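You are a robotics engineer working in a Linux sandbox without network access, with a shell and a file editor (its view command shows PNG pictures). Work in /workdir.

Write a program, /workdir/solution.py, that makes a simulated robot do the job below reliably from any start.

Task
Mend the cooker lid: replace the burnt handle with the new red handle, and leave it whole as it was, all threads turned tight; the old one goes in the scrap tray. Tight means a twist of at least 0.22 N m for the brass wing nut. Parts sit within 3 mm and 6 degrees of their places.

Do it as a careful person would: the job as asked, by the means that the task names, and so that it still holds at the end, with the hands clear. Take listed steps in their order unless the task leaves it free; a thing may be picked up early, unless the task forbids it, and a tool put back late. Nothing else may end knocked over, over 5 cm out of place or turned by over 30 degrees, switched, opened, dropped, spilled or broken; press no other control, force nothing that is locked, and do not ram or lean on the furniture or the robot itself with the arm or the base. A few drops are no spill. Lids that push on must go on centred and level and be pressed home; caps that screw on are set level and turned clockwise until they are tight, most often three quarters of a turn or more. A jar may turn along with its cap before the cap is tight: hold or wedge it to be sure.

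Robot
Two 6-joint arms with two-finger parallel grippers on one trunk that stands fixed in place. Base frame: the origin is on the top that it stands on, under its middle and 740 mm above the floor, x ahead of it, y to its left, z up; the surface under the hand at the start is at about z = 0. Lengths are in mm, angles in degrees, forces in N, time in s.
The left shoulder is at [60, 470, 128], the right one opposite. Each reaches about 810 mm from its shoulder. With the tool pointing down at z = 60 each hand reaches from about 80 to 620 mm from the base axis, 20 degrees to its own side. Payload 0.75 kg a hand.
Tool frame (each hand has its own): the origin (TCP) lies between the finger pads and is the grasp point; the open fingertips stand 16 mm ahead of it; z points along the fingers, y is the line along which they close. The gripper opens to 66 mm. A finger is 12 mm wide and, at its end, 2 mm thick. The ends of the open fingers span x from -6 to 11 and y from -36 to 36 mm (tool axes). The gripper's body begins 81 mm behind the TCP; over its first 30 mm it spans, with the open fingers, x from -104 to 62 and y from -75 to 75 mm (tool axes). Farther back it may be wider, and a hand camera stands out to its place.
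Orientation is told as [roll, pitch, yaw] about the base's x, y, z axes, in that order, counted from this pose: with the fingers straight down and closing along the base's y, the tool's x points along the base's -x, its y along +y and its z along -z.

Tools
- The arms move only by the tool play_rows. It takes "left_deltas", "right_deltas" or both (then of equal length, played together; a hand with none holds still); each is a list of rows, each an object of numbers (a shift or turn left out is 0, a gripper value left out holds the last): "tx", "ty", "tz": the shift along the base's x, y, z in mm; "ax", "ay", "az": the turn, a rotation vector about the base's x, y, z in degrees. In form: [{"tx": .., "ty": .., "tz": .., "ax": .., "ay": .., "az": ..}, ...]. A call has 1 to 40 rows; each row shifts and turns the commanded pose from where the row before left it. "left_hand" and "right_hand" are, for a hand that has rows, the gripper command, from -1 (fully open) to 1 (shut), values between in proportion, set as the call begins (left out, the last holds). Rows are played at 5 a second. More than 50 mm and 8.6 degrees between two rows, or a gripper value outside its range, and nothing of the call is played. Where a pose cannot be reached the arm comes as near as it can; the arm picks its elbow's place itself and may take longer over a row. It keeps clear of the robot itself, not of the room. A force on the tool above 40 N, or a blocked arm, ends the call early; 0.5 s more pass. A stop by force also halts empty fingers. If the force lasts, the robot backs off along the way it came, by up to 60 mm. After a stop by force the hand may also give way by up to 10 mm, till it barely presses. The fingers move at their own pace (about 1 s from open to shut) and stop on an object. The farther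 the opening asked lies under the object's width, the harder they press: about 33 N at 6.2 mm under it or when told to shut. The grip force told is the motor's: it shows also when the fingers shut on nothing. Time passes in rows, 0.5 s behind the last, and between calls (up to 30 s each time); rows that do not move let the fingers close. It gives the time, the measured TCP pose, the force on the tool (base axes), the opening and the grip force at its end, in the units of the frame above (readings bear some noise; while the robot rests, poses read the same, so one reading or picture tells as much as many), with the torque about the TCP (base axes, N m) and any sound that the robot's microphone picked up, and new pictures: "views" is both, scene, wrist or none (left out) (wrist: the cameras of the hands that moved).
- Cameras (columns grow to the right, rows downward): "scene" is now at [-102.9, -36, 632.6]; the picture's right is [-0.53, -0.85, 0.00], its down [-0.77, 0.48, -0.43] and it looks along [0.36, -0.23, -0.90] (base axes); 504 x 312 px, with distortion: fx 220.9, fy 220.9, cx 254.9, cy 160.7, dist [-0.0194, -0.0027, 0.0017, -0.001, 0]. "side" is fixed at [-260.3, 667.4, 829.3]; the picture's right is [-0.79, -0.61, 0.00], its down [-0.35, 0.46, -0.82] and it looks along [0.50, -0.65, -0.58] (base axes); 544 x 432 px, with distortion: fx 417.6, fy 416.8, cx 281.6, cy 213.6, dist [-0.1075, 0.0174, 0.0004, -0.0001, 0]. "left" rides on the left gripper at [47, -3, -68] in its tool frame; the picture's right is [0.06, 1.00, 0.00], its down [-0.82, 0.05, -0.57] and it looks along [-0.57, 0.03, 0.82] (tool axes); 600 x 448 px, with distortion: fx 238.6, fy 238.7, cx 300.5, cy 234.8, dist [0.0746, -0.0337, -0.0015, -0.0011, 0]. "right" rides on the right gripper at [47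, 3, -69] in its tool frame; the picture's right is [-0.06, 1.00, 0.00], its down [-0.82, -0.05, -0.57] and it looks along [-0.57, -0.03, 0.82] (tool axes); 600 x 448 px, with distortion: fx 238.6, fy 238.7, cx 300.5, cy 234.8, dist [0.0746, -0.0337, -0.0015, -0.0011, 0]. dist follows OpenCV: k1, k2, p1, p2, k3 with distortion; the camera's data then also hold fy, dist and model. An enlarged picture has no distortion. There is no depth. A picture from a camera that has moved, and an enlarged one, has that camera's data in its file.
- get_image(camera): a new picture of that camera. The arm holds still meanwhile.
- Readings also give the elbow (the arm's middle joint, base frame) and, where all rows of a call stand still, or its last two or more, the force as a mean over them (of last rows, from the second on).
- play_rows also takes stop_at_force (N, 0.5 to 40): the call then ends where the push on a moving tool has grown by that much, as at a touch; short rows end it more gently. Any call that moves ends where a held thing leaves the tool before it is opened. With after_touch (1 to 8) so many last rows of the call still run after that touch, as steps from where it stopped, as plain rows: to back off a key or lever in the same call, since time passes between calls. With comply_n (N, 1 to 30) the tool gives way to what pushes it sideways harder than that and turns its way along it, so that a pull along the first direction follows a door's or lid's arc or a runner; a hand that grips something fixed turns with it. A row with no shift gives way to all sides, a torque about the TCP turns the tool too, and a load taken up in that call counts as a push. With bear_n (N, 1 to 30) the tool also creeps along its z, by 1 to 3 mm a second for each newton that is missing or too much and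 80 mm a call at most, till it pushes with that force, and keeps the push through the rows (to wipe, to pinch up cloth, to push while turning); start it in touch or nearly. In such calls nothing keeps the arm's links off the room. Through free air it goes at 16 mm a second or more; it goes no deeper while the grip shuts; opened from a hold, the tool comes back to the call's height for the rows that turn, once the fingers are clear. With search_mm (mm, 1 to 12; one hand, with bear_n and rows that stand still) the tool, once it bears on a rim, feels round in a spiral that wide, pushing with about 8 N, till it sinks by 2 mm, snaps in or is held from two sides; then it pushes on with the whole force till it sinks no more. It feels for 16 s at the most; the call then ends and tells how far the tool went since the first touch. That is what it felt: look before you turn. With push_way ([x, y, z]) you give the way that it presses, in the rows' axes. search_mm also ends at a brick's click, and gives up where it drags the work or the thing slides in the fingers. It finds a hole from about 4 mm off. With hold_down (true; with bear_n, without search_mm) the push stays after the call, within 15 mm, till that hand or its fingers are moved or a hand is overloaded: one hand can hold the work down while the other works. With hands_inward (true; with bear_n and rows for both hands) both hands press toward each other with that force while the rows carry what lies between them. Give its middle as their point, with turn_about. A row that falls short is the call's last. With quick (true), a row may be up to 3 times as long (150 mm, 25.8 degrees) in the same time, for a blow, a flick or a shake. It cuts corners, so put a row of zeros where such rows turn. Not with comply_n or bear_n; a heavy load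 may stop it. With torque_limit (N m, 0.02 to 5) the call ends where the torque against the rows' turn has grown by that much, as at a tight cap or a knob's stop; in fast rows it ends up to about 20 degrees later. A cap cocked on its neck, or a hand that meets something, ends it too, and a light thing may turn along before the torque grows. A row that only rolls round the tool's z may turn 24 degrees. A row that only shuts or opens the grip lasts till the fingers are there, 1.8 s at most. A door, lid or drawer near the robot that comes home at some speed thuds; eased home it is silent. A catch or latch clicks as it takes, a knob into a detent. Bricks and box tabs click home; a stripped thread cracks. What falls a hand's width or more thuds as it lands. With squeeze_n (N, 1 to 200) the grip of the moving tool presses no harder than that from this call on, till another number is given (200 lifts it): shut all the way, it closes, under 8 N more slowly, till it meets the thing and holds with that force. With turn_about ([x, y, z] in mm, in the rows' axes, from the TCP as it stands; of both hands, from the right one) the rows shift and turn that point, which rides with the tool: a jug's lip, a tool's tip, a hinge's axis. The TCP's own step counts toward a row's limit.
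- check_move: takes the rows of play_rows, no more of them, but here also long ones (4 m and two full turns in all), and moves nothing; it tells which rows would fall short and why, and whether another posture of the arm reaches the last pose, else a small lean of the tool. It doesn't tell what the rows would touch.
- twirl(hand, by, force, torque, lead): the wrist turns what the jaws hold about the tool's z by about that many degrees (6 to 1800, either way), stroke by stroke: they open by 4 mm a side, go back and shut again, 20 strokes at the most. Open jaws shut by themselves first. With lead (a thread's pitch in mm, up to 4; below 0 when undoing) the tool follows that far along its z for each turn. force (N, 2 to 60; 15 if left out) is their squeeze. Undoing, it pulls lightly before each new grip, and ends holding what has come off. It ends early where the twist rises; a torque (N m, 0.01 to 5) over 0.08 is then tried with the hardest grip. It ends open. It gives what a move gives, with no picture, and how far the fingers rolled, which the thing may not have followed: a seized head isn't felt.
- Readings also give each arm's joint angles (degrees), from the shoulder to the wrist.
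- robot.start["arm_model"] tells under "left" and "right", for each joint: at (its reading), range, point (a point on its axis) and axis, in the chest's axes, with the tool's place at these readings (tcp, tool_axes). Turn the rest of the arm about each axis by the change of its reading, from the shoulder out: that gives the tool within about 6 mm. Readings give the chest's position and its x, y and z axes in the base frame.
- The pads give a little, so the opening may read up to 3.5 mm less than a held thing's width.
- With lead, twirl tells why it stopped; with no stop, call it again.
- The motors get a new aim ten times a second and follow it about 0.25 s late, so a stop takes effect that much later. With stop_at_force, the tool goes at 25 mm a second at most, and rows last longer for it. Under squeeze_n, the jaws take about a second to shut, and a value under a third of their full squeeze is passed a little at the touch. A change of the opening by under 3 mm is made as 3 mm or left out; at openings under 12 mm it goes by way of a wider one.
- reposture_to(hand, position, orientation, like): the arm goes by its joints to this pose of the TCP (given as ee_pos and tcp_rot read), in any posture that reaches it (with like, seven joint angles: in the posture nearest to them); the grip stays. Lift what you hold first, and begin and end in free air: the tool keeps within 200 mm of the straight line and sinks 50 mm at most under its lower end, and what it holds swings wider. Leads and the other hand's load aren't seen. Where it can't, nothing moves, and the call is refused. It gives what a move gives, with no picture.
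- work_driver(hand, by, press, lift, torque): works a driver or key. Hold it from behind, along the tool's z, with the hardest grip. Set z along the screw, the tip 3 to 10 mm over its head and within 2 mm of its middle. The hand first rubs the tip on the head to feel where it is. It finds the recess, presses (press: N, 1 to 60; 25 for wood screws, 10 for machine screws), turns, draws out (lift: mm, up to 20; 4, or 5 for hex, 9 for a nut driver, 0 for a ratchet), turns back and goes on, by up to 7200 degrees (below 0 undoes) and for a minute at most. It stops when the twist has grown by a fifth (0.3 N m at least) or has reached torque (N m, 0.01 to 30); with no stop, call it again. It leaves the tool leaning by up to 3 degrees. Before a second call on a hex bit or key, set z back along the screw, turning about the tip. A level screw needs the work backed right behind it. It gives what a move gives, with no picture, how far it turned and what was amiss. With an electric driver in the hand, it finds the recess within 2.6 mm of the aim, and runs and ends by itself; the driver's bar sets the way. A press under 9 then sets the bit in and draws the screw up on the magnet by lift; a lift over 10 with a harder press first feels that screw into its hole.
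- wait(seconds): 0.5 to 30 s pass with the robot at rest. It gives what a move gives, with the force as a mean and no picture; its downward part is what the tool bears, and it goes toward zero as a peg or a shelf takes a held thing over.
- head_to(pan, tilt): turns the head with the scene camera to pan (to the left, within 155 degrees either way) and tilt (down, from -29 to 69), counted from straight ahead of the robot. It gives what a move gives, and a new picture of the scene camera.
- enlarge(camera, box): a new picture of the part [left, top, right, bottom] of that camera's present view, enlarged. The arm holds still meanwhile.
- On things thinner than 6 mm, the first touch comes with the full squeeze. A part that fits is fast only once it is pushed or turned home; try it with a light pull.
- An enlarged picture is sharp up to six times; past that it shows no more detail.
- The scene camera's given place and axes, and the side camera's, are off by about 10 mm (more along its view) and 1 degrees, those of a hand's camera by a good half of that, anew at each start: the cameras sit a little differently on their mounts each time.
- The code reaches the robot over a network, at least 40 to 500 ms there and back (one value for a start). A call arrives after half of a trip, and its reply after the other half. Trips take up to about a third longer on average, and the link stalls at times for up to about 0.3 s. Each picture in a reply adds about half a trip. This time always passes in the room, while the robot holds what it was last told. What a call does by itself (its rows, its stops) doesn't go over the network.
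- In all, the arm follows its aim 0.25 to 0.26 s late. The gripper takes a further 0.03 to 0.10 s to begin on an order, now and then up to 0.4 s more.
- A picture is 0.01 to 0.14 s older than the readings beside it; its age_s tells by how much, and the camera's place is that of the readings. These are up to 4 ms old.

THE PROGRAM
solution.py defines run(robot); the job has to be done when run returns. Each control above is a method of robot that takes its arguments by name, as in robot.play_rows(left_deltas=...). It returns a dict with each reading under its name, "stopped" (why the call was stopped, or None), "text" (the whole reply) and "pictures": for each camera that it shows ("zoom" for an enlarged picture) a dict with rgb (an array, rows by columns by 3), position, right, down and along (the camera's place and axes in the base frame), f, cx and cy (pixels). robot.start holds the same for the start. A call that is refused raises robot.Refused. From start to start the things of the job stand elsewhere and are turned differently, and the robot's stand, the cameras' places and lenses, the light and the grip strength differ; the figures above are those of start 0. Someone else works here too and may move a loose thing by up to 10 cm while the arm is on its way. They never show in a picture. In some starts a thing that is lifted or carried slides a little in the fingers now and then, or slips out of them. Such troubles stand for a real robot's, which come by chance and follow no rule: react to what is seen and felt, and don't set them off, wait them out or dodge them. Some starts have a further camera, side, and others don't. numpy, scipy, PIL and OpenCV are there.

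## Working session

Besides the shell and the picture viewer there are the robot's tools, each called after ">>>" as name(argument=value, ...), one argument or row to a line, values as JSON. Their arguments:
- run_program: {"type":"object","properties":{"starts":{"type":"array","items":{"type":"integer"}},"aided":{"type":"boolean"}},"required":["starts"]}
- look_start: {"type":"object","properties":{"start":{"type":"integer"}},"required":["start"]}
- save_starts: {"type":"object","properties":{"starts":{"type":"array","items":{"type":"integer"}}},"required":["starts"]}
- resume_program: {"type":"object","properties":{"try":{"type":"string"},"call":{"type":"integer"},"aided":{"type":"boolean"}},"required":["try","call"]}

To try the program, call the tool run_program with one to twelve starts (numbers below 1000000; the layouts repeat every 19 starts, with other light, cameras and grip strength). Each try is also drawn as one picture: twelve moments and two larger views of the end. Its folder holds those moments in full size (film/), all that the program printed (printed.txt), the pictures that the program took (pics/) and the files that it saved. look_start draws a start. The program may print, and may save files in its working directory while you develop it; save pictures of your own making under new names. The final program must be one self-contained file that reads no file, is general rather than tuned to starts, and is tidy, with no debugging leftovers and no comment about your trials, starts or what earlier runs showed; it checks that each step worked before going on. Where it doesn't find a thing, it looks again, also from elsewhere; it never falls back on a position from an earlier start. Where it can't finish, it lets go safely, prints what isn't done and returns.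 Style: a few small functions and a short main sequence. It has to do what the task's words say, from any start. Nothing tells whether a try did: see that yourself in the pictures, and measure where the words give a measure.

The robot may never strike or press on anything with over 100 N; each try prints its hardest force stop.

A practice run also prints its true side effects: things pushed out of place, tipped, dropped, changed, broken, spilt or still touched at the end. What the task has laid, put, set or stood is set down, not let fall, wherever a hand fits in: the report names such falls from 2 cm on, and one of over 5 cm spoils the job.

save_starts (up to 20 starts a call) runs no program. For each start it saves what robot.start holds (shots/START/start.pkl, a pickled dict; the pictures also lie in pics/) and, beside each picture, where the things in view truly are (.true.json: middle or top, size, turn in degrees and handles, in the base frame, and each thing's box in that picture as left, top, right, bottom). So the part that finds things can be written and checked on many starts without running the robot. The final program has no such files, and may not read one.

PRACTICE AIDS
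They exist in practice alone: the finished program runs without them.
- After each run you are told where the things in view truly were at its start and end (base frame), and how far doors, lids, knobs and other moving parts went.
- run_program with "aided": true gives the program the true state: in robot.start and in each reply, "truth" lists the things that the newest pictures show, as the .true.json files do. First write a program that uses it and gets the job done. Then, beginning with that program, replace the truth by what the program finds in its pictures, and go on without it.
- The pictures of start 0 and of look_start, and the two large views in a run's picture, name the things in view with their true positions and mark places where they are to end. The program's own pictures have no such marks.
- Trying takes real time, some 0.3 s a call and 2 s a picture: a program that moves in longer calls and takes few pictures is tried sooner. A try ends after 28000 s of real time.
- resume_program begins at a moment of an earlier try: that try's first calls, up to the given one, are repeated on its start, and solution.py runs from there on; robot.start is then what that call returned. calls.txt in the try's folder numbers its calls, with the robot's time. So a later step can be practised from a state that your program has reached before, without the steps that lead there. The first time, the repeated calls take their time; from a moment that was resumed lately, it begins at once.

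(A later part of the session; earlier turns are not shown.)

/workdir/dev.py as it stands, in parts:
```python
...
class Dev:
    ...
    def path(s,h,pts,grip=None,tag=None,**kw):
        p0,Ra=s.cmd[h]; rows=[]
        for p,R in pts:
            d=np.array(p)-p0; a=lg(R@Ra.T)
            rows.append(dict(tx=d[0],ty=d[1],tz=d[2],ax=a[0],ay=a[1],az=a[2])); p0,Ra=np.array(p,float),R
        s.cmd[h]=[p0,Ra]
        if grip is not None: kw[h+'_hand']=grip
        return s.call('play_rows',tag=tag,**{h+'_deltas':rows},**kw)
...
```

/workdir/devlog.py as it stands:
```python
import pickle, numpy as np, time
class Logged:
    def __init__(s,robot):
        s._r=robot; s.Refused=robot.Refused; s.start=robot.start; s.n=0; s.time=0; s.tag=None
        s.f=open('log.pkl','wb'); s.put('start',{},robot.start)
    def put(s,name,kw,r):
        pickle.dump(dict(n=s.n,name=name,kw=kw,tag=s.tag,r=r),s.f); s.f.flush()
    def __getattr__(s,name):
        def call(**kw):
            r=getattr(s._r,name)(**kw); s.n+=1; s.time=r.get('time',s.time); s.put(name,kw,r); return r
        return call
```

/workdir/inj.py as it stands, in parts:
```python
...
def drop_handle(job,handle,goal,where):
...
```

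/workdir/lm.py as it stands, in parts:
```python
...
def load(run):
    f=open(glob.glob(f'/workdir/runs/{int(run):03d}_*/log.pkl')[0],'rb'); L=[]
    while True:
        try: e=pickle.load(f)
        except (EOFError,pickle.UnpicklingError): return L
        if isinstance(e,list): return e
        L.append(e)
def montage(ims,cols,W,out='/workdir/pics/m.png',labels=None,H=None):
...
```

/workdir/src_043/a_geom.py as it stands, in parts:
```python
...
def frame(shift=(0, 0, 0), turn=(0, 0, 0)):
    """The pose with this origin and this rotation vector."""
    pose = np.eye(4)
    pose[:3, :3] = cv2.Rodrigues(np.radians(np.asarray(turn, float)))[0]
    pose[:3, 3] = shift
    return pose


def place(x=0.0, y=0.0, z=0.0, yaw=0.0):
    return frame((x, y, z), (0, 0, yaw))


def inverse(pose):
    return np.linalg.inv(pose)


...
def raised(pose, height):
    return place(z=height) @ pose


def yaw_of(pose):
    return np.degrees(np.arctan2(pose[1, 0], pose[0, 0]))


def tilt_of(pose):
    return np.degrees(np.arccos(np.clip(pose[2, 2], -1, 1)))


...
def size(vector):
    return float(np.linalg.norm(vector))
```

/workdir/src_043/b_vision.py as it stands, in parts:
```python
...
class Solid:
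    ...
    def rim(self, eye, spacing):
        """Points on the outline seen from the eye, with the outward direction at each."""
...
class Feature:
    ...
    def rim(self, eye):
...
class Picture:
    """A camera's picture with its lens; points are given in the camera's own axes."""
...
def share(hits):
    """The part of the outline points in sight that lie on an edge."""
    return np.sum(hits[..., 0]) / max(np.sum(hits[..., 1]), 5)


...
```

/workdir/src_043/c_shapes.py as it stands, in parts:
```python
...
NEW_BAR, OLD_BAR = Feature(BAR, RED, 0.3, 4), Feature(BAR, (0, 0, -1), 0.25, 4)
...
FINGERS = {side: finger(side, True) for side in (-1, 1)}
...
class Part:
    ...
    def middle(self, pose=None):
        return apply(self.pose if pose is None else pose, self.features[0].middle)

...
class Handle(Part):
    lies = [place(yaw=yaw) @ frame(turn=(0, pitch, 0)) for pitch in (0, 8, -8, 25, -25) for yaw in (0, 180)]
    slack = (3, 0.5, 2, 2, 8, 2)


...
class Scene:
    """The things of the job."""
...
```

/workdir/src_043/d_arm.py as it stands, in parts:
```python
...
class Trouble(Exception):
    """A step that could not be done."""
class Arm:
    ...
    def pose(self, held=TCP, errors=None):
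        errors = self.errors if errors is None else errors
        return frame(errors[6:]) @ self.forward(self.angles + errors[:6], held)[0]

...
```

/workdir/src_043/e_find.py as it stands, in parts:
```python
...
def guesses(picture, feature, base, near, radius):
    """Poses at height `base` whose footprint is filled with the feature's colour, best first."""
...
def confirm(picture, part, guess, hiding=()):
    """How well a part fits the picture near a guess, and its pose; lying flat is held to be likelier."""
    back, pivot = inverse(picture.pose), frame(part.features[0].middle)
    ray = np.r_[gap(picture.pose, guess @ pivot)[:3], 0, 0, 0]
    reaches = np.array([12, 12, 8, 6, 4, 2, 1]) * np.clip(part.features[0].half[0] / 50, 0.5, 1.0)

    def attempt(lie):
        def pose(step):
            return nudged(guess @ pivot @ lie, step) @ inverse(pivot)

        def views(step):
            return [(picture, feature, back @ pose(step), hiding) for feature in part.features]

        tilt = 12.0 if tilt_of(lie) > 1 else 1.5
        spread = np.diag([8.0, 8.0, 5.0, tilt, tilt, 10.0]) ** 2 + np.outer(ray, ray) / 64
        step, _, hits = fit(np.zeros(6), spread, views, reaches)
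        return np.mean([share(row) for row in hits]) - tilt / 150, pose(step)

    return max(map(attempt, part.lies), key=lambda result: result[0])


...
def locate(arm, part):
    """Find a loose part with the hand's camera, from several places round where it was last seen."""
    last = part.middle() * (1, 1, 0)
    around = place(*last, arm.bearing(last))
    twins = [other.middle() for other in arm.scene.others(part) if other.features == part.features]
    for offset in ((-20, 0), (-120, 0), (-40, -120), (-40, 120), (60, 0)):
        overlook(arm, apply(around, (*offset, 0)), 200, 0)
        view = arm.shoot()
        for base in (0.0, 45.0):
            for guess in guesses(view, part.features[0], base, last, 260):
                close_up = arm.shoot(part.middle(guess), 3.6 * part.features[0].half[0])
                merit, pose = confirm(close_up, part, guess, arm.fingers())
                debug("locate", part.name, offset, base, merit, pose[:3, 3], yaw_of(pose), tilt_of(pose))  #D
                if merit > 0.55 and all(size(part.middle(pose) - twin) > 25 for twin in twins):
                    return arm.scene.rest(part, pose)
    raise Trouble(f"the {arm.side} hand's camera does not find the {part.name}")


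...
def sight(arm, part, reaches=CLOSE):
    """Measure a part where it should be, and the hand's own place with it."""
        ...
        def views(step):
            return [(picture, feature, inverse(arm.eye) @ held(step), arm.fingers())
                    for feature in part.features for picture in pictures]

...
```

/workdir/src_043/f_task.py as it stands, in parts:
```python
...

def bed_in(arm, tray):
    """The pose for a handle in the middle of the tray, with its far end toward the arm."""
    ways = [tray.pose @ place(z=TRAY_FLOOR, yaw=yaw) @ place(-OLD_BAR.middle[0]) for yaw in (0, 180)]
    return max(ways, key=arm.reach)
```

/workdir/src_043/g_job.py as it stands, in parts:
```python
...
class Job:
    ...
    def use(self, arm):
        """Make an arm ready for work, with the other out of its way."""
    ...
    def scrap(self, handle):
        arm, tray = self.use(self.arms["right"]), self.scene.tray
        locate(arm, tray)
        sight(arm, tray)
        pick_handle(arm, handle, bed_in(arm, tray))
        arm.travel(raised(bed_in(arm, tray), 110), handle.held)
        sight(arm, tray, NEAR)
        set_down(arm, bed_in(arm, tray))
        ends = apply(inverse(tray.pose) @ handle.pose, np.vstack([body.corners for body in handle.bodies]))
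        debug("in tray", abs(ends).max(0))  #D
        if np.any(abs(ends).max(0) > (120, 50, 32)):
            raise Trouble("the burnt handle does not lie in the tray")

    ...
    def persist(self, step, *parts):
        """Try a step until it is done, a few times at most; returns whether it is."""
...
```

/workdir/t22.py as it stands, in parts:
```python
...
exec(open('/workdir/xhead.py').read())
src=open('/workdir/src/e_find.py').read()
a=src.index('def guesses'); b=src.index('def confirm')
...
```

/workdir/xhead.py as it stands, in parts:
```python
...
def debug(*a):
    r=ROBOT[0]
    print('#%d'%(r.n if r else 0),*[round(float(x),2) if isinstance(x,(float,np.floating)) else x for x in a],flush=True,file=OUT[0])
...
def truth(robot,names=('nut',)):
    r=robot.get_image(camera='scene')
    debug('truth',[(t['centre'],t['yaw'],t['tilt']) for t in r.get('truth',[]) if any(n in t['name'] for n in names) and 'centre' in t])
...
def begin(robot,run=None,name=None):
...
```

>>> run_program(
  starts=[58,59,60,61,62,63,64,65,66,67,68,69],
)

```text
start 58: the program ran to its end; ended at 1267 s after 880 calls; force stops 0; side effects: none; picture: runs/043_start58/film.png
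truly, at the start (base frame, mm): red handle middle [135.0, -194.0, 8.0], turned -180.0 degrees; brass wing nut middle [350.0, -75.0, 76.0], turned -90.0 degrees; brass wing nut middle [350.0, -135.0, 76.0], turned -90.0 degrees; burnt handle middle [350.0, -152.0, 58.0], turned -90.0 degrees; scrap top [349.0, -360.0, 4.0], turned -16.0 degrees; scrap tray middle [349.0, -360.0, 15.0], turned -16.0 degrees
truly, at the end (base frame, mm): red handle middle [350.0, -152.0, 58.0], turned -90.0 degrees; brass wing nut middle [350.0, -75.0, 76.0], turned -151.0 degrees; brass wing nut middle [350.0, -135.0, 76.0], turned -169.0 degrees; burnt handle middle [348.0, -360.0, 12.0], turned 164.0 degrees; scrap top [349.0, -359.0, 4.0], turned -16.0 degrees; scrap tray middle [349.0, -359.0, 15.0], turned -16.0 degrees
Trouble: the outer wing nut is not where it should be.

start 59: the program ran to its end; ended at 1255 s after 865 calls; force stops 0; side effects: none; picture: runs/043_start59/film.png
truly, at the start (base frame, mm): red handle middle [104.0, -109.0, 8.0], turned 108.0 degrees; brass wing nut middle [350.0, 75.0, 76.0], turned -90.0 degrees; brass wing nut middle [350.0, 15.0, 76.0], turned -90.0 degrees; burnt handle middle [350.0, -2.0, 58.0], turned -90.0 degrees; scrap top [342.0, -209.0, 4.0], turned 120.0 degrees; scrap tray middle [342.0, -209.0, 15.0], turned 120.0 degrees; leaflet middle [632.0, 60.0, 133.0], turned -96.0 degrees
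truly, at the end (base frame, mm): red handle middle [351.0, -2.0, 58.0], turned -90.0 degrees; brass wing nut middle [350.0, 75.0, 76.0], turned 81.0 degrees; brass wing nut middle [350.0, 15.0, 76.0], turned 77.0 degrees; burnt handle middle [341.0, -209.0, 12.0], turned -60.0 degrees; scrap top [342.0, -209.0, 4.0], turned 120.0 degrees; scrap tray middle [342.0, -209.0, 15.0], turned 120.0 degrees

start 60: the program ran to its end; ended at 1351 s after 865 calls; force stops 0; side effects: none; picture: runs/043_start60/film.png
truly, at the start (base frame, mm): red handle middle [74.0, -169.0, 8.0], turned -38.0 degrees; brass wing nut middle [250.0, 25.0, 76.0], turned -90.0 degrees; brass wing nut middle [250.0, -35.0, 76.0], turned -90.0 degrees; burnt handle middle [250.0, -52.0, 58.0], turned -90.0 degrees; scrap top [340.0, -245.0, 4.0], turned 78.0 degrees; leaflet middle [523.0, 151.0, 133.0], turned -90.0 degrees; scrap tray middle [340.0, -245.0, 15.0], turned 78.0 degrees
truly, at the end (base frame, mm): red handle middle [250.0, -52.0, 58.0], turned -90.0 degrees; brass wing nut middle [250.0, 25.0, 76.0], turned 87.0 degrees; brass wing nut middle [250.0, -35.0, 76.0], turned -158.0 degrees; burnt handle middle [339.0, -247.0, 12.0], turned -102.0 degrees; scrap top [340.0, -245.0, 4.0], turned 78.0 degrees; scrap tray middle [340.0, -245.0, 15.0], turned 78.0 degrees

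start 61: the program ran to its end; ended at 1293 s after 835 calls; force stops 0; side effects: none; picture: runs/043_start61/film.png
truly, at the start (base frame, mm): red handle middle [46.0, -197.0, 8.0], turned -133.0 degrees; brass wing nut middle [300.0, 125.0, 76.0], turned -90.0 degrees; brass wing nut middle [300.0, 65.0, 76.0], turned -90.0 degrees; burnt handle middle [300.0, 48.0, 58.0], turned -90.0 degrees; scrap top [345.0, -180.0, 4.0], turned -85.0 degrees; leaflet middle [546.0, 61.0, 133.0], turned -91.0 degrees; scrap tray middle [345.0, -180.0, 15.0], turned -85.0 degrees
truly, at the end (base frame, mm): red handle middle [300.0, 48.0, 58.0], turned -90.0 degrees; brass wing nut middle [300.0, 125.0, 76.0], turned 98.0 degrees; brass wing nut middle [300.0, 65.0, 76.0], turned 84.0 degrees; burnt handle middle [344.0, -183.0, 12.0], turned -85.0 degrees; scrap top [345.0, -180.0, 4.0], turned -85.0 degrees; scrap tray middle [345.0, -180.0, 15.0], turned -85.0 degrees

start 62: the program ran to its end; ended at 1292 s after 847 calls; force stops 0; side effects: none; picture: runs/043_start62/film.png
truly, at the start (base frame, mm): red handle middle [143.0, -200.0, 8.0], turned -58.0 degrees; brass wing nut middle [300.0, 25.0, 76.0], turned -90.0 degrees; brass wing nut middle [300.0, -35.0, 76.0], turned -90.0 degrees; burnt handle middle [300.0, -52.0, 58.0], turned -90.0 degrees; scrap top [411.0, -313.0, 4.0], turned -112.0 degrees; scrap tray middle [411.0, -313.0, 15.0], turned -112.0 degrees; leaflet middle [584.0, 225.0, 133.0], turned -90.0 degrees
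truly, at the end (base frame, mm): red handle middle [301.0, -52.0, 58.0], turned -90.0 degrees; brass wing nut middle [300.0, 25.0, 76.0], turned -91.0 degrees; brass wing nut middle [300.0, -35.0, 76.0], turned -164.0 degrees; burnt handle middle [410.0, -316.0, 12.0], turned -112.0 degrees; scrap top [411.0, -313.0, 4.0], turned -112.0 degrees; scrap tray middle [411.0, -313.0, 15.0], turned -112.0 degrees; leaflet middle [584.0, 225.0, 133.0], turned -90.0 degrees

start 63: the program ran to its end; ended at 1412 s after 880 calls; force stops 0; side effects: none; picture: runs/043_start63/film.png
truly, at the start (base frame, mm): red handle middle [177.0, -31.0, 8.0], turned -133.0 degrees; brass wing nut middle [250.0, 175.0, 76.0], turned -90.0 degrees; brass wing nut middle [250.0, 115.0, 76.0], turned -90.0 degrees; burnt handle middle [250.0, 98.0, 58.0], turned -90.0 degrees; scrap top [150.0, -213.0, 4.0], turned -161.0 degrees; leaflet middle [504.0, 158.0, 133.0], turned -84.0 degrees; scrap tray middle [150.0, -213.0, 15.0], turned -161.0 degrees
truly, at the end (base frame, mm): red handle middle [250.0, 99.0, 58.0], turned -90.0 degrees; brass wing nut middle [250.0, 175.0, 76.0], turned 88.0 degrees; brass wing nut middle [250.0, 115.0, 76.0], turned 68.0 degrees; burnt handle middle [151.0, -215.0, 12.0], turned -161.0 degrees; scrap top [150.0, -213.0, 4.0], turned -161.0 degrees; scrap tray middle [150.0, -213.0, 15.0], turned -161.0 degrees; leaflet middle [504.0, 158.0, 133.0], turned -84.0 degrees

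start 64: the program ran to its end; ended at 1304 s after 855 calls; force stops 0; side effects: none; picture: runs/043_start64/film.png
truly, at the start (base frame, mm): red handle middle [148.0, -14.0, 8.0], turned 55.0 degrees; brass wing nut middle [350.0, 175.0, 76.0], turned -90.0 degrees; brass wing nut middle [350.0, 115.0, 76.0], turned -90.0 degrees; burnt handle middle [350.0, 98.0, 58.0], turned -90.0 degrees; scrap top [479.0, -94.0, 4.0], turned -99.0 degrees; scrap tray middle [479.0, -94.0, 15.0], turned -99.0 degrees; leaflet middle [621.0, 276.0, 133.0], turned -100.0 degrees
truly, at the end (base frame, mm): red handle middle [350.0, 99.0, 58.0], turned -90.0 degrees; brass wing nut middle [350.0, 175.0, 76.0], turned 105.0 degrees; brass wing nut middle [350.0, 115.0, 76.0], turned 89.0 degrees; burnt handle middle [479.0, -94.0, 12.0], turned -99.0 degrees; scrap top [480.0, -94.0, 4.0], turned -99.0 degrees; leaflet middle [621.0, 276.0, 133.0], turned -100.0 degrees

start 65: the program ran to its end; ended at 1273 s after 855 calls; force stops 0; side effects: none; picture: runs/043_start65/film.png
truly, at the start (base frame, mm): red handle middle [144.0, -190.0, 8.0], turned -1.0 degrees; brass wing nut middle [300.0, 125.0, 76.0], turned -90.0 degrees; brass wing nut middle [300.0, 65.0, 76.0], turned -90.0 degrees; burnt handle middle [300.0, 48.0, 58.0], turned -90.0 degrees; scrap top [448.0, -192.0, 4.0], turned -74.0 degrees; scrap tray middle [448.0, -192.0, 15.0], turned -74.0 degrees; leaflet middle [618.0, 184.0, 133.0], turned -86.0 degrees
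truly, at the end (base frame, mm): red handle middle [301.0, 49.0, 58.0], turned -90.0 degrees; brass wing nut middle [300.0, 125.0, 76.0], turned 88.0 degrees; brass wing nut middle [300.0, 65.0, 76.0], turned 82.0 degrees; burnt handle middle [444.0, -189.0, 12.0], turned -74.0 degrees; scrap top [448.0, -192.0, 4.0], turned -74.0 degrees; scrap tray middle [448.0, -192.0, 15.0], turned -74.0 degrees

start 66: the program ran to its end; ended at 1306 s after 843 calls; force stops 0; side effects: none; picture: runs/043_start66/film.png
truly, at the start (base frame, mm): red handle middle [100.0, -204.0, 8.0], turned 132.0 degrees; brass wing nut middle [250.0, 25.0, 76.0], turned -90.0 degrees; brass wing nut middle [250.0, -35.0, 76.0], turned -90.0 degrees; burnt handle middle [250.0, -52.0, 58.0], turned -90.0 degrees; scrap top [356.0, -215.0, 4.0], turned -89.0 degrees; scrap tray middle [356.0, -215.0, 15.0], turned -89.0 degrees; leaflet middle [558.0, 170.0, 133.0], turned -97.0 degrees
truly, at the end (base frame, mm): red handle middle [251.0, -52.0, 58.0], turned -90.0 degrees; brass wing nut middle [250.0, 25.0, 76.0], turned -97.0 degrees; brass wing nut middle [250.0, -35.0, 76.0], turned -148.0 degrees; burnt handle middle [358.0, -218.0, 12.0], turned -89.0 degrees; scrap top [356.0, -215.0, 4.0], turned -89.0 degrees; scrap tray middle [356.0, -215.0, 15.0], turned -89.0 degrees

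start 67: the program ran to its end; ended at 1586 s after 839 calls; force stops 0; side effects: none; picture: runs/043_start67/film.png
truly, at the start (base frame, mm): red handle middle [153.0, -161.0, 8.0], turned 110.0 degrees; brass wing nut middle [300.0, 75.0, 76.0], turned -90.0 degrees; brass wing nut middle [300.0, 15.0, 76.0], turned -90.0 degrees; burnt handle middle [300.0, -2.0, 58.0], turned -90.0 degrees; scrap top [359.0, -256.0, 4.0], turned -86.0 degrees; scrap tray middle [359.0, -256.0, 15.0], turned -86.0 degrees; leaflet middle [538.0, 41.0, 133.0], turned -90.0 degrees
truly, at the end (base frame, mm): red handle middle [301.0, -2.0, 58.0], turned -90.0 degrees; brass wing nut middle [300.0, 75.0, 76.0], turned 94.0 degrees; brass wing nut middle [300.0, 15.0, 76.0], turned 80.0 degrees; burnt handle middle [358.0, -257.0, 12.0], turned -86.0 degrees; scrap top [359.0, -256.0, 4.0], turned -86.0 degrees; scrap tray middle [359.0, -256.0, 15.0], turned -86.0 degrees

start 68: the program ran to its end; ended at 1612 s after 915 calls; force stops 0; side effects: none; picture: runs/043_start68/film.png
truly, at the start (base frame, mm): red handle middle [165.0, -136.0, 8.0], turned 135.0 degrees; brass wing nut middle [350.0, 175.0, 76.0], turned -90.0 degrees; brass wing nut middle [350.0, 115.0, 76.0], turned -90.0 degrees; burnt handle middle [350.0, 98.0, 58.0], turned -90.0 degrees; scrap top [455.0, -165.0, 4.0], turned -63.0 degrees; scrap tray middle [455.0, -165.0, 15.0], turned -63.0 degrees; leaflet middle [636.0, 262.0, 133.0], turned -98.0 degrees
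truly, at the end (base frame, mm): red handle middle [350.0, 98.0, 58.0], turned -90.0 degrees; brass wing nut middle [350.0, 175.0, 76.0], turned 110.0 degrees; brass wing nut middle [350.0, 115.0, 76.0], turned 83.0 degrees; burnt handle middle [446.0, -147.0, 12.0], turned -62.0 degrees; scrap top [455.0, -165.0, 4.0], turned -63.0 degrees; leaflet middle [636.0, 262.0, 133.0], turned -98.0 degrees; scrap tray middle [455.0, -165.0, 15.0], turned -63.0 degrees
Trouble: the burnt handle has slipped out of the fingers.

start 69: the program ran to its end; ended at 1433 s after 898 calls; force stops 0; side effects: none; picture: runs/043_start69/film.png
truly, at the start (base frame, mm): red handle middle [105.0, -186.0, 8.0], turned 125.0 degrees; brass wing nut middle [350.0, -25.0, 76.0], turned -90.0 degrees; brass wing nut middle [350.0, -85.0, 76.0], turned -90.0 degrees; burnt handle middle [350.0, -102.0, 58.0], turned -90.0 degrees; scrap top [451.0, -318.0, 4.0], turned -85.0 degrees; scrap tray middle [451.0, -318.0, 15.0], turned -85.0 degrees; leaflet middle [671.0, -49.0, 133.0], turned -86.0 degrees
truly, at the end (base frame, mm): red handle middle [350.0, -102.0, 58.0], turned -90.0 degrees; brass wing nut middle [350.0, -25.0, 76.0], turned -146.0 degrees; brass wing nut middle [350.0, -85.0, 76.0], turned -171.0 degrees; burnt handle middle [451.0, -319.0, 12.0], turned -85.0 degrees; scrap top [451.0, -318.0, 4.0], turned -85.0 degrees; scrap tray middle [451.0, -318.0, 15.0], turned -85.0 degrees
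Trouble: the inner wing nut is not where it should be.
```

View /workdir/runs/043_start68/film.png

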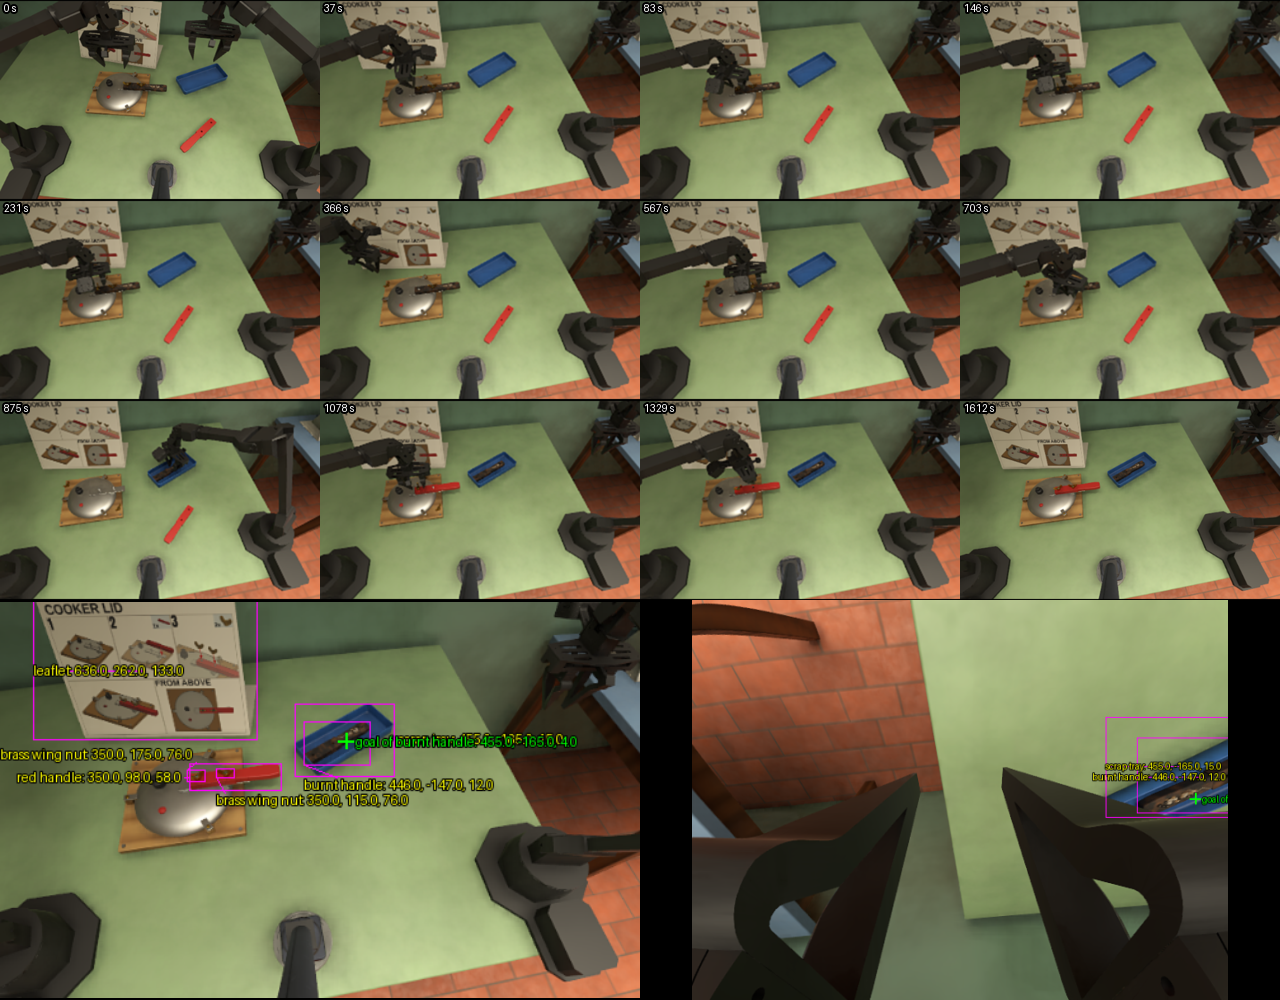

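```bash
cd /workdir; cmp solution.py final_043.py && echo same; ls runs/043_start68; ls runs/043_start68/pics | grep png | tr '\n' ' ' | cut -c1-100; sed -n 380,500p runs/043_start68/calls.txt | awk '{printf "%s:%s ",$1,substr($4,1,5)}'; echo; python3 -c "
import json;print([t for t in json.load(open(sorted(__import__('glob').glob('shots/11/pics/*scene.true.json'))[0])) if 'scrap' in str(t)])" 2>&1 | cut -c1-900
```

```text
same
calls.txt
film
film.png
pics
printed.txt
solution.py
000_left.png 000_right.png 000_scene.png 000_side.png 006_scene.png 007_zoom.png 008_scene.png 009_z
380:play_ 381:play_ 382:play_ 383:wait 384:get_i 385:enlar 386:play_ 387:play_ 388:repos 389:repos 390:repos 391:repos 392:play_ 393:wait 394:enlar 395:play_ 396:wait 397:enlar 398:repos 399:play_ 400:play_ 401:play_ 402:wait 403:get_i 404:repos 405:play_ 406:play_ 407:play_ 408:wait 409:get_i 410:enlar 411:wait 412:get_i 413:enlar 414:repos 415:play_ 416:play_ 417:play_ 418:wait 419:get_i 420:enlar 421:play_ 422:play_ 423:wait 424:get_i 425:enlar 426:play_ 427:play_ 428:play_ 429:play_ 430:wait 431:get_i 432:enlar 433:play_ 434:repos 435:play_ 436:play_ 437:repos 438:repos 439:play_ 440:play_ 441:play_ 442:wait 443:get_i 444:repos 445:play_ 446:play_ 447:play_ 448:wait 449:get_i 450:enlar 451:wait 452:get_i 453:enlar 454:repos 455:play_ 456:play_ 457:play_ 458:wait 459:get_i 460:enlar 461:enlar 462:enlar 463:enlar 464:enlar 465:enlar 466:enlar 467:enlar 468:repos 469:play_ 470:play_ 471:play_ 472:wait 473:get_i 474:enlar 475:play_ 476:play_ 477:wait 478:get_i 479:enlar 480:play_ 481:play_ 482:play_ 483:play_ 484:wait 485:get_i 486:enlar 487:play_ 488:repos 489:play_ 490:play_ 491:wait 492:get_i 493:enlar 494:repos 495:play_ 496:play_ 497:wait 498:get_i 499:enlar 500:wait 
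[]
```

```bash
cd /workdir; ls runs/043_start68/pics | grep -E "^(4[5-9][0-9]|5[01][0-9])_" | tr '\n' ' '; python3 - <<'E'
exec(open('/workdir/xhead.py').read())
fs=sorted(glob.glob('runs/043_start68/pics/*.png'))
sel=[f for f in fs if 455<=int(os.path.basename(f).split('_')[0])<=520]
print(len(fs),len(sel))
ims=[(255*(cv2.imread(f)[...,::-1]/255)**0.75).astype(np.uint8) for f in sel][:20]
if ims: montage(ims,5,320,labels=[os.path.basename(f) for f in sel][:20])
E
```

```text
452_right.json 452_right.png 458_right.json 458_right.png 459_zoom.json 459_zoom.png 462_right.json 462_right.png 463_zoom.json 463_zoom.png 469_right.json 469_right.png 470_zoom.json 470_zoom.png 474_right.json 474_right.png 475_zoom.json 475_zoom.png 481_right.json 481_right.png 482_zoom.json 482_zoom.png 494_right.json 494_right.png 500_right.json 500_right.png 501_zoom.json 501_zoom.png 503_right.json 503_right.png 504_zoom.json 504_zoom.png 510_right.json 510_right.png 511_zoom.json 511_zoom.png 512_zoom.json 512_zoom.png 513_zoom.json 513_zoom.png 514_zoom.json 514_zoom.png 515_zoom.json 515_zoom.png 516_zoom.json 516_zoom.png 517_zoom.json 517_zoom.png 518_zoom.json 518_zoom.png 217 24
```

View /workdir/pics/m.png

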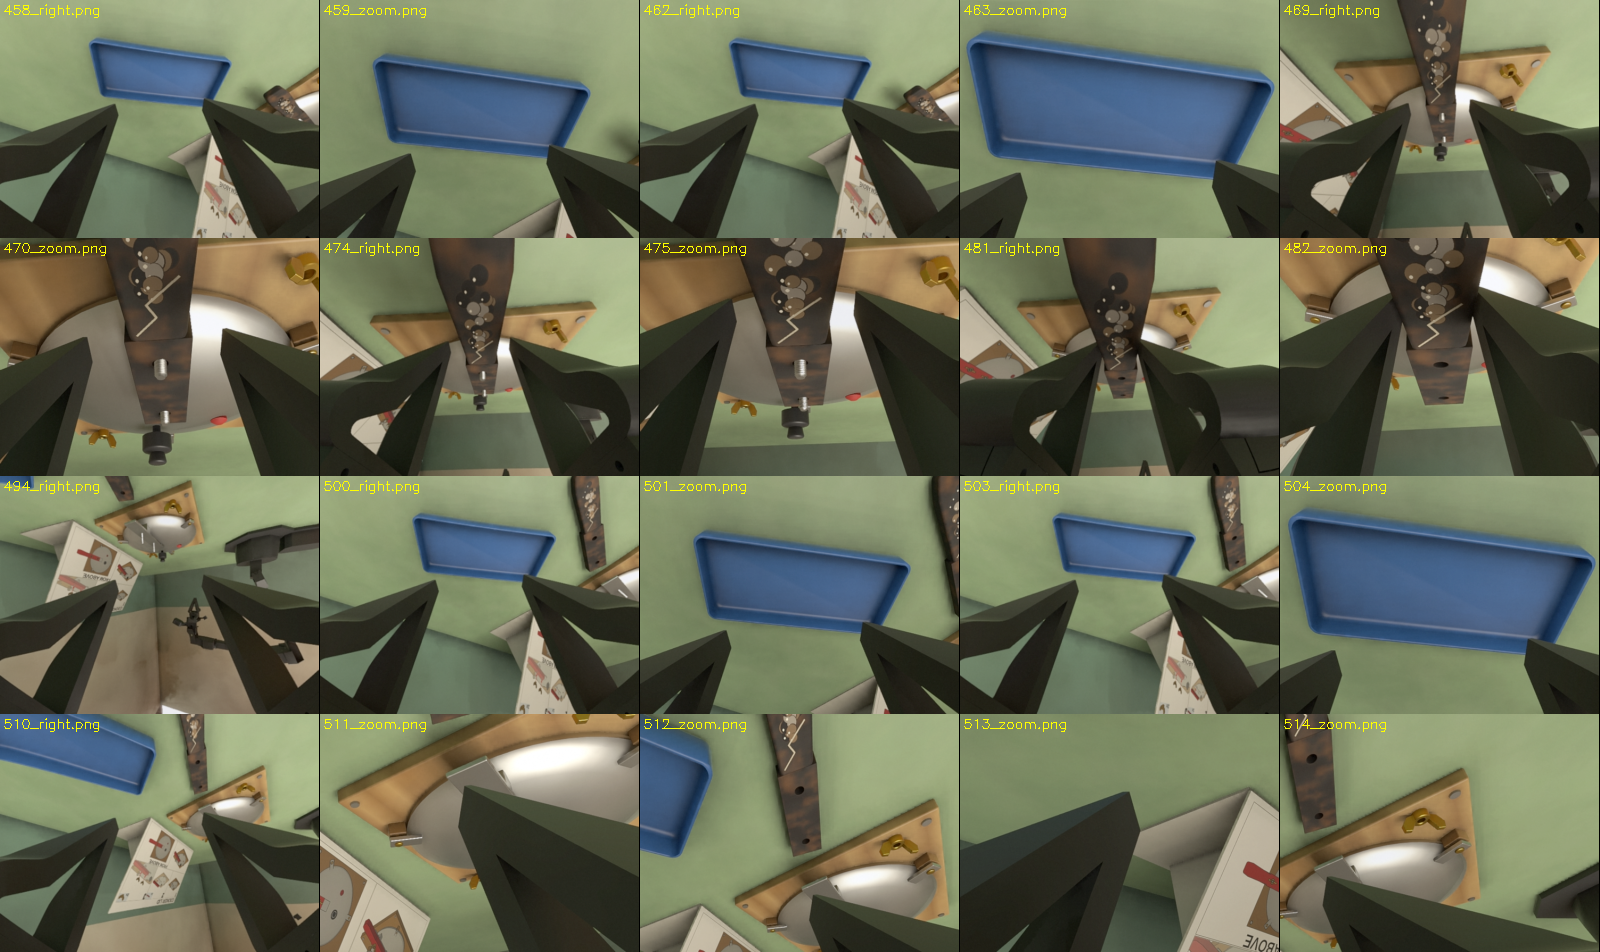

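```bash
cd /workdir; python3 - <<'E'
exec(open('/workdir/xhead.py').read())
fs=sorted(glob.glob('runs/043_start68/pics/*.png'))
sel=[f for f in fs if 515<=int(os.path.basename(f).split('_')[0])<=600]
ims=[(255*(cv2.imread(f)[...,::-1]/255)**0.75).astype(np.uint8) for f in sel][:18]
montage(ims,6,270,labels=[os.path.basename(f) for f in sel][:18])
E
```

```text
(no output)
```

View /workdir/pics/m.png

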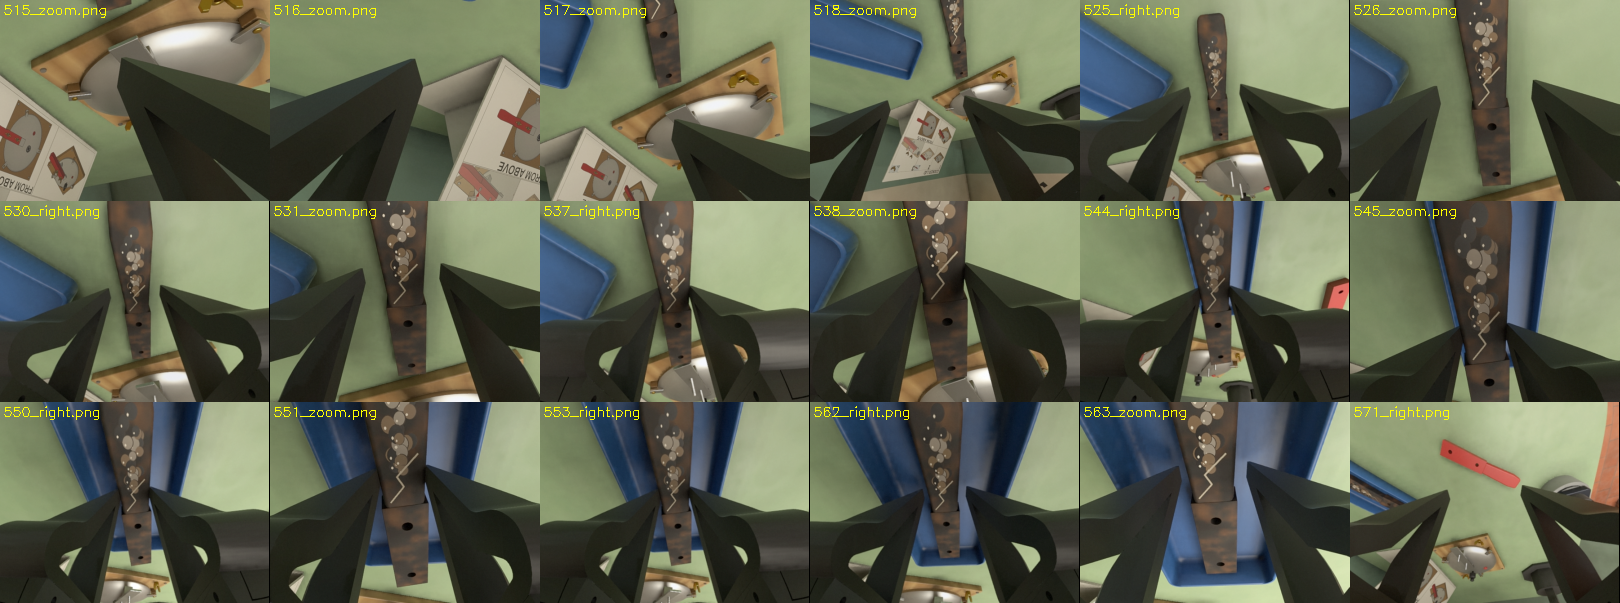

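```bash
cd /workdir; cat runs/043_start68/pics/518_zoom.json | head -c 600; echo; cat > t23.py <<'E'
import json
exec(open('/workdir/xhead.py').read())
def load(name):
    d=json.load(open(f'runs/043_start68/pics/{name}.json')); d['rgb']=cv2.imread(f'runs/043_start68/pics/{name}.png')[...,::-1]; return Picture(d)
sc=Scene(); old=sc.old
mount=np.eye(4); mount[:3,:3]=Rotation.from_matrix(np.array([[-0.06,1,0],[-0.82,-0.05,-0.57],[-0.57,-0.03,0.82]]).T).as_matrix(); mount[:3,3]=(52,3,-70)
def fing(w): return [(FINGERS[s],inverse(mount)@place(y=s*w/2)) for s in(-1,1)]
plain=Handle.lies
wide=[place(yaw=yaw)@frame((shift,0,0),(0,pitch,0)) for pitch in (0,8,-8,25,-25) for shift in (0,22,-22) for yaw in (0,180)]
v=load('525_right')
for g in guesses(v,OLD_BAR,0.0,(330,-60),200):
    m,p=confirm(v,old,g,fing(46))
    if m>0.5: print('525',round(m,2),old.middle(p),yaw_of(p),tilt_of(p),'camera',v.pose[:3,3])
v=load('510_right')
for base,names in ((0.0,('511','512','513','514')),(45.0,('515','516','517','518'))):
    for g in guesses(v,OLD_BAR,base,(350,40),260):
        mid=old.middle(g)
        if size(mid[:2]-(330,-70))>90: continue
        for n in names:
            z=load(n+'_zoom')
            for lies in (plain,wide):
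                Handle.lies=lies; t=time.time(); m,p=confirm(z,old,g,fing(66))
                if m>0.45: print(base,n,len(lies),'guess',mid,round(m,2),old.middle(p),round(yaw_of(p)),round(tilt_of(p)),'%.1fs'%(time.time()-t))
E
python3 t23.py
```

```text
{"position": [285.8, -178.3, 222.5], "right": [-0.7946, 0.607, -0.0097], "down": [0.2385, 0.3267, 0.9146], "along": [0.5583, 0.7245, -0.4044], "f": 247.8, "cx": 258.3, "cy": 263.3, "age_s": 0.037}
0.0 511 10 guess [338.96  13.26   8.  ] 0.92 [332.54  22.42  -2.19] 66 27 0.2s
0.0 511 30 guess [338.96  13.26   8.  ] 0.92 [332.54  22.42  -2.19] 66 27 0.6s
0.0 512 30 guess [338.96  13.26   8.  ] 0.6 [328.7  -20.98   3.61] -107 15 0.9s
0.0 514 10 guess [338.96  13.26   8.  ] 0.63 [333.27 -10.04  30.37] -103 30 0.3s
0.0 514 30 guess [338.96  13.26   8.  ] 0.68 [326.94 -29.19  22.63] -105 17 0.9s
```

```bash
cd /workdir; python3 - <<'E'
def sub(f,a,b):
    s=open(f).read(); assert s.count(a)==1,(f,a,s.count(a)); open(f,'w').write(s.replace(a,b))
sub('src/e_find.py','''        return np.mean([share(row) for row in hits]) - tilt / 150, pose(step)
''','''        whole = [max(len(feature.rim(inverse(at)[:3, 3])[0]), 1) for _, feature, at, _ in views(step)]
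        return np.mean(hits[:, 0] / whole) - tilt / 150, pose(step)
''')
sub('src/e_find.py','"""How well a part fits the picture near a guess, and its pose; lying flat is held to be likelier."""','"""How much of a part\'s whole outline is found near a guess, and its pose; lying flat is held to be likelier."""')
sub('src/e_find.py','((-20, 0), (-120, 0), (-40, -120), (-40, 120), (60, 0))','((-50, 0), (-150, 0), (-50, -120), (-50, 120), (40, 0))')
sub('src/c_shapes.py','''    lies = [place(yaw=yaw) @ frame(turn=(0, pitch, 0)) for pitch in (0, 8, -8, 25, -25) for yaw in (0, 180)]
''','''    lies = [place(shift, yaw=yaw) @ frame(turn=(0, pitch, 0))
            for shift, pitch, yaw in product((0, 22, -22), (0, 8, -8, 25, -25), (0, 180))]
''')
sub('src/f_task.py','''def bed_in(arm, tray):''','''def bed_in(arm, tray):''')
sub('src/g_job.py','''            raise Trouble("the burnt handle does not lie in the tray")''','''            handle.lost = True
            raise Trouble("the burnt handle does not lie in the tray")''')
E
cat t20.py; grep -n "KEPT 3" runs/041_start49/dbg.txt runs/041_start57/dbg.txt
```

```text
# offline: survey with the new confirm on logged pictures
exec(open('/workdir/xhead.py').read())
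import json,re
OUT[0]=open('/dev/null','w')
for run,starts in ((31,(20,21,22,23,24,25,27,28,29,30,31,32)),(34,range(34,46))):
  for s in starts:
    f=open(f'/workdir/runs/{run:03d}_start{s}/log.pkl','rb'); L=[pickle.load(f) for _ in range(14)]
    sc=Scene(); k=[i for i,e in enumerate(L) if e['name']=='head_to']; out=[]
    old=[l for l in open(f'/workdir/runs/{run:03d}_start{s}/dbg.txt') if 'survey' in l]
    for part,i in zip((sc.lid,sc.tray,sc.new),k):
        view=Picture(L[i]['r']['pictures']['scene']); g=guesses(view,part.features[0],0.0,(250,-80),400)[0]
        t=time.time(); m,p=confirm(Picture(L[i+1]['r']['pictures']['zoom']),part,g)
        out.append('%.2f (%.0f %.0f %.0f) %.0f t%.0f %.1fs'%(m,*p[:3,3],yaw_of(p),tilt_of(p),time.time()-t))
    print(s,' | '.join(out),'  OLD',[re.search(r' (\d\.\d+) ',l).group(1) for l in old])
runs/041_start49/dbg.txt:143:#375 KEPT 3 call 375 t 602.4
runs/041_start57/dbg.txt:145:#379 KEPT 3 call 379 t 646.4
```

```bash
cd /workdir; python3 t20.py | cut -c1-170; cat > solution.py <<'E'
exec(open('/workdir/xhead.py').read()); exec(open('/workdir/inj.py').read())
ATTEMPTS=3
def run(robot):
    job=begin(robot,'041_start49','3'); s=job.scene
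    arm=job.use(job.arms['right']); locate(arm,s.tray); sight(arm,s.tray)
    for where,told in ((place(325,0,50,-110),(20,120)),(place(380,-300,60,-150),(90,40)),(raised(bed_in(arm,s.tray)@place(-60,0,0,10),50),(0,90)),(raised(s.lid.pose@place(20,25,0,10),85),(0,0))):
        debug('INJECT',where[:3,3])
        job.use(arm); drop_handle(job,s.old,bed_in(arm,s.tray),where); s.old.pose=place(*told)@s.old.pose
        print('scrap',job.persist(job.scrap,s.old),job.robot.n); truth(job.robot,('burnt','tray'))
E
```

```text
20 0.96 (352 -68 4) -90 t1 0.1s | 0.71 (397 -388 -47) 164 t0 0.1s | 0.89 (215 -187 0) -179 t1 1.4s   OLD ['0.97', '1.0', '0.9']
21 0.97 (337 73 -6) -89 t1 0.1s | 0.99 (343 -215 -22) 120 t2 0.1s | 0.99 (121 -188 -10) 109 t1 1.4s   OLD ['0.98', '1.0', '1.0']
22 0.97 (252 42 -6) -91 t1 0.1s | 0.96 (343 -231 -19) 77 t3 0.1s | 0.97 (14 -103 -13) -38 t1 1.4s   OLD ['0.98', '0.97', '0.99']
23 0.96 (298 113 -5) -91 t0 0.1s | 0.94 (347 -198 -14) 94 t2 0.1s | 0.97 (94 -152 -4) -134 t1 1.2s   OLD ['0.97', '0.96', '0.98']
24 0.97 (301 3 -12) -91 t1 0.1s | 0.97 (411 -338 -13) 67 t3 0.1s | 0.99 (104 -155 -14) -59 t3 1.3s   OLD ['0.97', '0.96', '1.0']
25 0.96 (269 181 -4) -90 t1 0.1s | 0.79 (178 -214 -13) 20 t1 0.1s | 0.99 (251 30 -4) -133 t1 1.2s   OLD ['0.97', '0.95', '1.0']
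27 0.96 (311 121 -14) -89 t1 0.1s | 0.97 (473 -199 -24) 106 t1 0.1s | 0.93 (81 -197 -19) -0 t1 1.2s   OLD ['0.97', '0.94', '0.94']
28 0.96 (244 35 22) -90 t1 0.1s | 0.89 (363 -209 9) 91 t1 0.1s | 0.99 (148 -252 19) 133 t1 1.2s   OLD ['0.97', '0.9', '0.99']
29 0.96 (302 76 -4) -90 t0 0.1s | 0.89 (372 -260 -19) 94 t2 0.1s | 0.99 (187 -236 -18) 110 t2 1.2s   OLD ['0.97', '0.96', '0.96']
30 0.94 (367 180 6) -91 t1 0.1s | 0.97 (481 -166 -5) 116 t2 0.1s | 0.97 (235 -187 0) 135 t3 1.2s   OLD ['0.95', '0.99', '0.98']
31 0.96 (351 -9 -14) -89 t1 0.1s | 0.87 (468 -308 -29) 95 t2 0.1s | 0.99 (157 -240 -23) 126 t1 1.2s   OLD ['0.97', '0.86', '0.94']
32 0.96 (310 69 8) -90 t1 0.1s | 0.87 (461 -283 -5) 90 t1 0.1s | 0.97 (138 -252 2) 5 t1 1.2s   OLD ['0.97', '0.87', '0.98']
34 0.96 (351 -4 17) -89 t0 0.1s | 0.88 (351 -283 1) 96 t2 0.1s | 0.94 (129 -148 9) -100 t1 1.2s   OLD ['0.97', '0.9', '0.97']
35 0.96 (360 20 10) -90 t0 0.1s | 0.93 (313 -296 -2) 96 t0 0.1s | 0.99 (184 -245 1) 110 t1 1.2s   OLD ['0.97', '0.91', '0.98']
36 0.96 (301 80 4) -89 t1 0.1s | 0.99 (457 -231 1) 78 t3 0.1s | 0.99 (189 -293 4) 54 t1 1.2s   OLD ['0.97', '1.0', '1.0']
37 0.96 (350 176 -7) -90 t1 0.1s | 0.88 (425 -79 -16) 124 t2 0.1s | 0.94 (189 -111 -7) -87 t1 1.3s   OLD ['0.97', '0.92', '0.95']
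38 0.96 (243 -90 -10) -90 t2 0.1s | 0.97 (334 -433 -17) 99 t3 0.1s | 0.96 (15 -100 -12) -56 t2 1.3s   OLD ['0.98', '1.0', '0.97']
39 0.96 (350 -83 -4) -90 t0 0.1s | 0.88 (358 -375 -18) 164 t1 0.1s | 0.93 (213 -201 -8) -180 t1 1.2s   OLD ['0.97', '0.93', '0.94']
40 0.96 (359 72 -7) -90 t1 0.1s | 0.99 (361 -215 -20) 120 t2 0.1s | 0.96 (140 -187 -12) 108 t1 1.2s   OLD ['0.97', '0.99', '0.97']
41 0.97 (268 28 -23) -89 t1 0.1s | 0.98 (365 -243 -31) 78 t3 0.1s | -0.01 (149 -215 0) 145 t0 0.3s   OLD ['0.98', '0.38', '0.94', '0.99']
42 0.96 (312 118 2) -91 t1 0.1s | 0.94 (358 -194 -5) 94 t1 0.1s | 0.97 (105 -146 1) -134 t1 1.3s   OLD ['0.97', '0.94', '0.98']
43 0.96 (294 14 -12) -90 t2 0.1s | 0.99 (411 -325 -10) 68 t4 0.1s | 0.99 (99 -147 -10) -57 t2 1.3s   OLD ['0.97', '0.99', '1.0']
44 0.95 (252 170 -2) -90 t1 0.1s | 0.82 (158 -224 -11) 19 t2 0.1s | 0.99 (233 18 -2) -133 t1 1.4s   OLD ['0.96', '0.94', '1.0']
45 0.96 (356 170 -12) -90 t1 0.1s | 0.97 (488 -100 -11) 81 t3 0.1s | 0.97 (109 -84 -13) 55 t1 1.5s   OLD ['0.97', '0.98', '0.98']
```

>>> resume_program(
  try="041_start49",
  call=375,
  aided=true,
)

```text
start 49: the program crashed; ended at 811 s after 147 calls; force stops 4, the hardest at 62 N; side effects: none; picture: runs/044_start49/film.png
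truly, at the start (base frame, mm): red handle middle [165.0, -136.0, 8.0], turned 135.0 degrees; brass wing nut middle [350.0, 175.0, 76.0], turned -90.0 degrees; brass wing nut middle [350.0, 115.0, 76.0], turned -90.0 degrees; burnt handle middle [350.0, 98.0, 58.0], turned -90.0 degrees; scrap top [455.0, -165.0, 4.0], turned -63.0 degrees; scrap tray middle [455.0, -165.0, 15.0], turned -63.0 degrees; leaflet middle [636.0, 262.0, 133.0], turned -98.0 degrees
truly, at the end (base frame, mm): red handle middle [165.0, -136.0, 8.0], turned 135.0 degrees; brass wing nut middle [427.0, 333.0, 24.0], turned -34.0 degrees; brass wing nut middle [273.0, 105.0, 24.0], turned -34.0 degrees; burnt handle middle [303.0, -74.0, 8.0], turned -103.0 degrees; scrap top [455.0, -165.0, 4.0], turned -63.0 degrees; leaflet middle [636.0, 262.0, 133.0], turned -98.0 degrees; scrap tray middle [455.0, -165.0, 15.0], turned -63.0 degrees
Trouble: the right arm was stopped (stopped in row 4 (right hand): the force on the tool passed its limit at 50 N (the readings are from after the stop); the commanded pose is now the measured one).
Trouble: the right arm was stopped (stopped in row 4 (right hand): the force on the tool passed its limit at 62 N (the readings are from after the stop); the commanded pose is now the measured one).
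Trouble: the right arm was stopped (stopped in row 6 (right hand): the force on the tool passed its limit at 40 N (the readings are from after the stop); the commanded pose is now the measured one).
scrap False 517
Traceback (most recent call last):
  File "solution.py", line 8, in run
    job.use(arm); drop_handle(job,s.old,bed_in(arm,s.tray),where); s.old.pose=place(*told)@s.old.pose
                  ~~~~~~~~~~~^^^^^^^^^^^^^^^^^^^^^^^^^^^^^^^^^^^^
  File "<string>", line 13, in drop_handle
  File "/workdir/src/f_task.py", line 301, in pick_handle
    approach(arm, handle, skew @ grip)
    ~~~~~~~~^^^^^^^^^^^^^^^^^^^^^^^^^^
  File "/workdir/src/f_task.py", line 8, in approach
    arm.travel(raised(part.pose @ grip, 32))
    ~~~~~~~~~~^^^^^^^^^^^^^^^^^^^^^^^^^^^^^^
  File "/workdir/src/d_arm.py", line 208, in travel
    self.move(goal, held)
    ~~~~~~~~~^^^^^^^^^^^^
  File "/workdir/src/d_arm.py", line 143, in move
    self.drive(self.angles_for(goal, held), **options)
    ~~~~~~~~~~^^^^^^^^^^^^^^^^^^^^^^^^^^^^^^^^^^^^^^^^
  File "/workdir/src/d_arm.py", line 139, in drive
    self.play([point + self.lead(point, self.way) + shortfall for point in path], **options)
    ~~~~~~~~~^^^^^^^^^^^^^^^^^^^^^^^^^^^^^^^^^^^^^^^^^^^^^^^^^^^^^^^^^^^^^^^^^^^^^^^^^^^^^^^
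  File "/workdir/src/d_arm.py", line 118, in play
    self.note(reply, may_stop="torque_limit" in options)
    ~~~~~~~~~^^^^^^^^^^^^^^^^^^^^^^^^^^^^^^^^^^^^^^^^^^^
  File "/workdir/src/d_arm.py", line 76, in note
    raise Trouble(f"the {side} arm was stopped ({self.stopped})")
<run_path>.Trouble: the right arm was stopped (stopped in row 3 (right hand): the force on the tool passed its limit at 50 N (the readings are from after the stop); the commanded pose is now the measured one)
```

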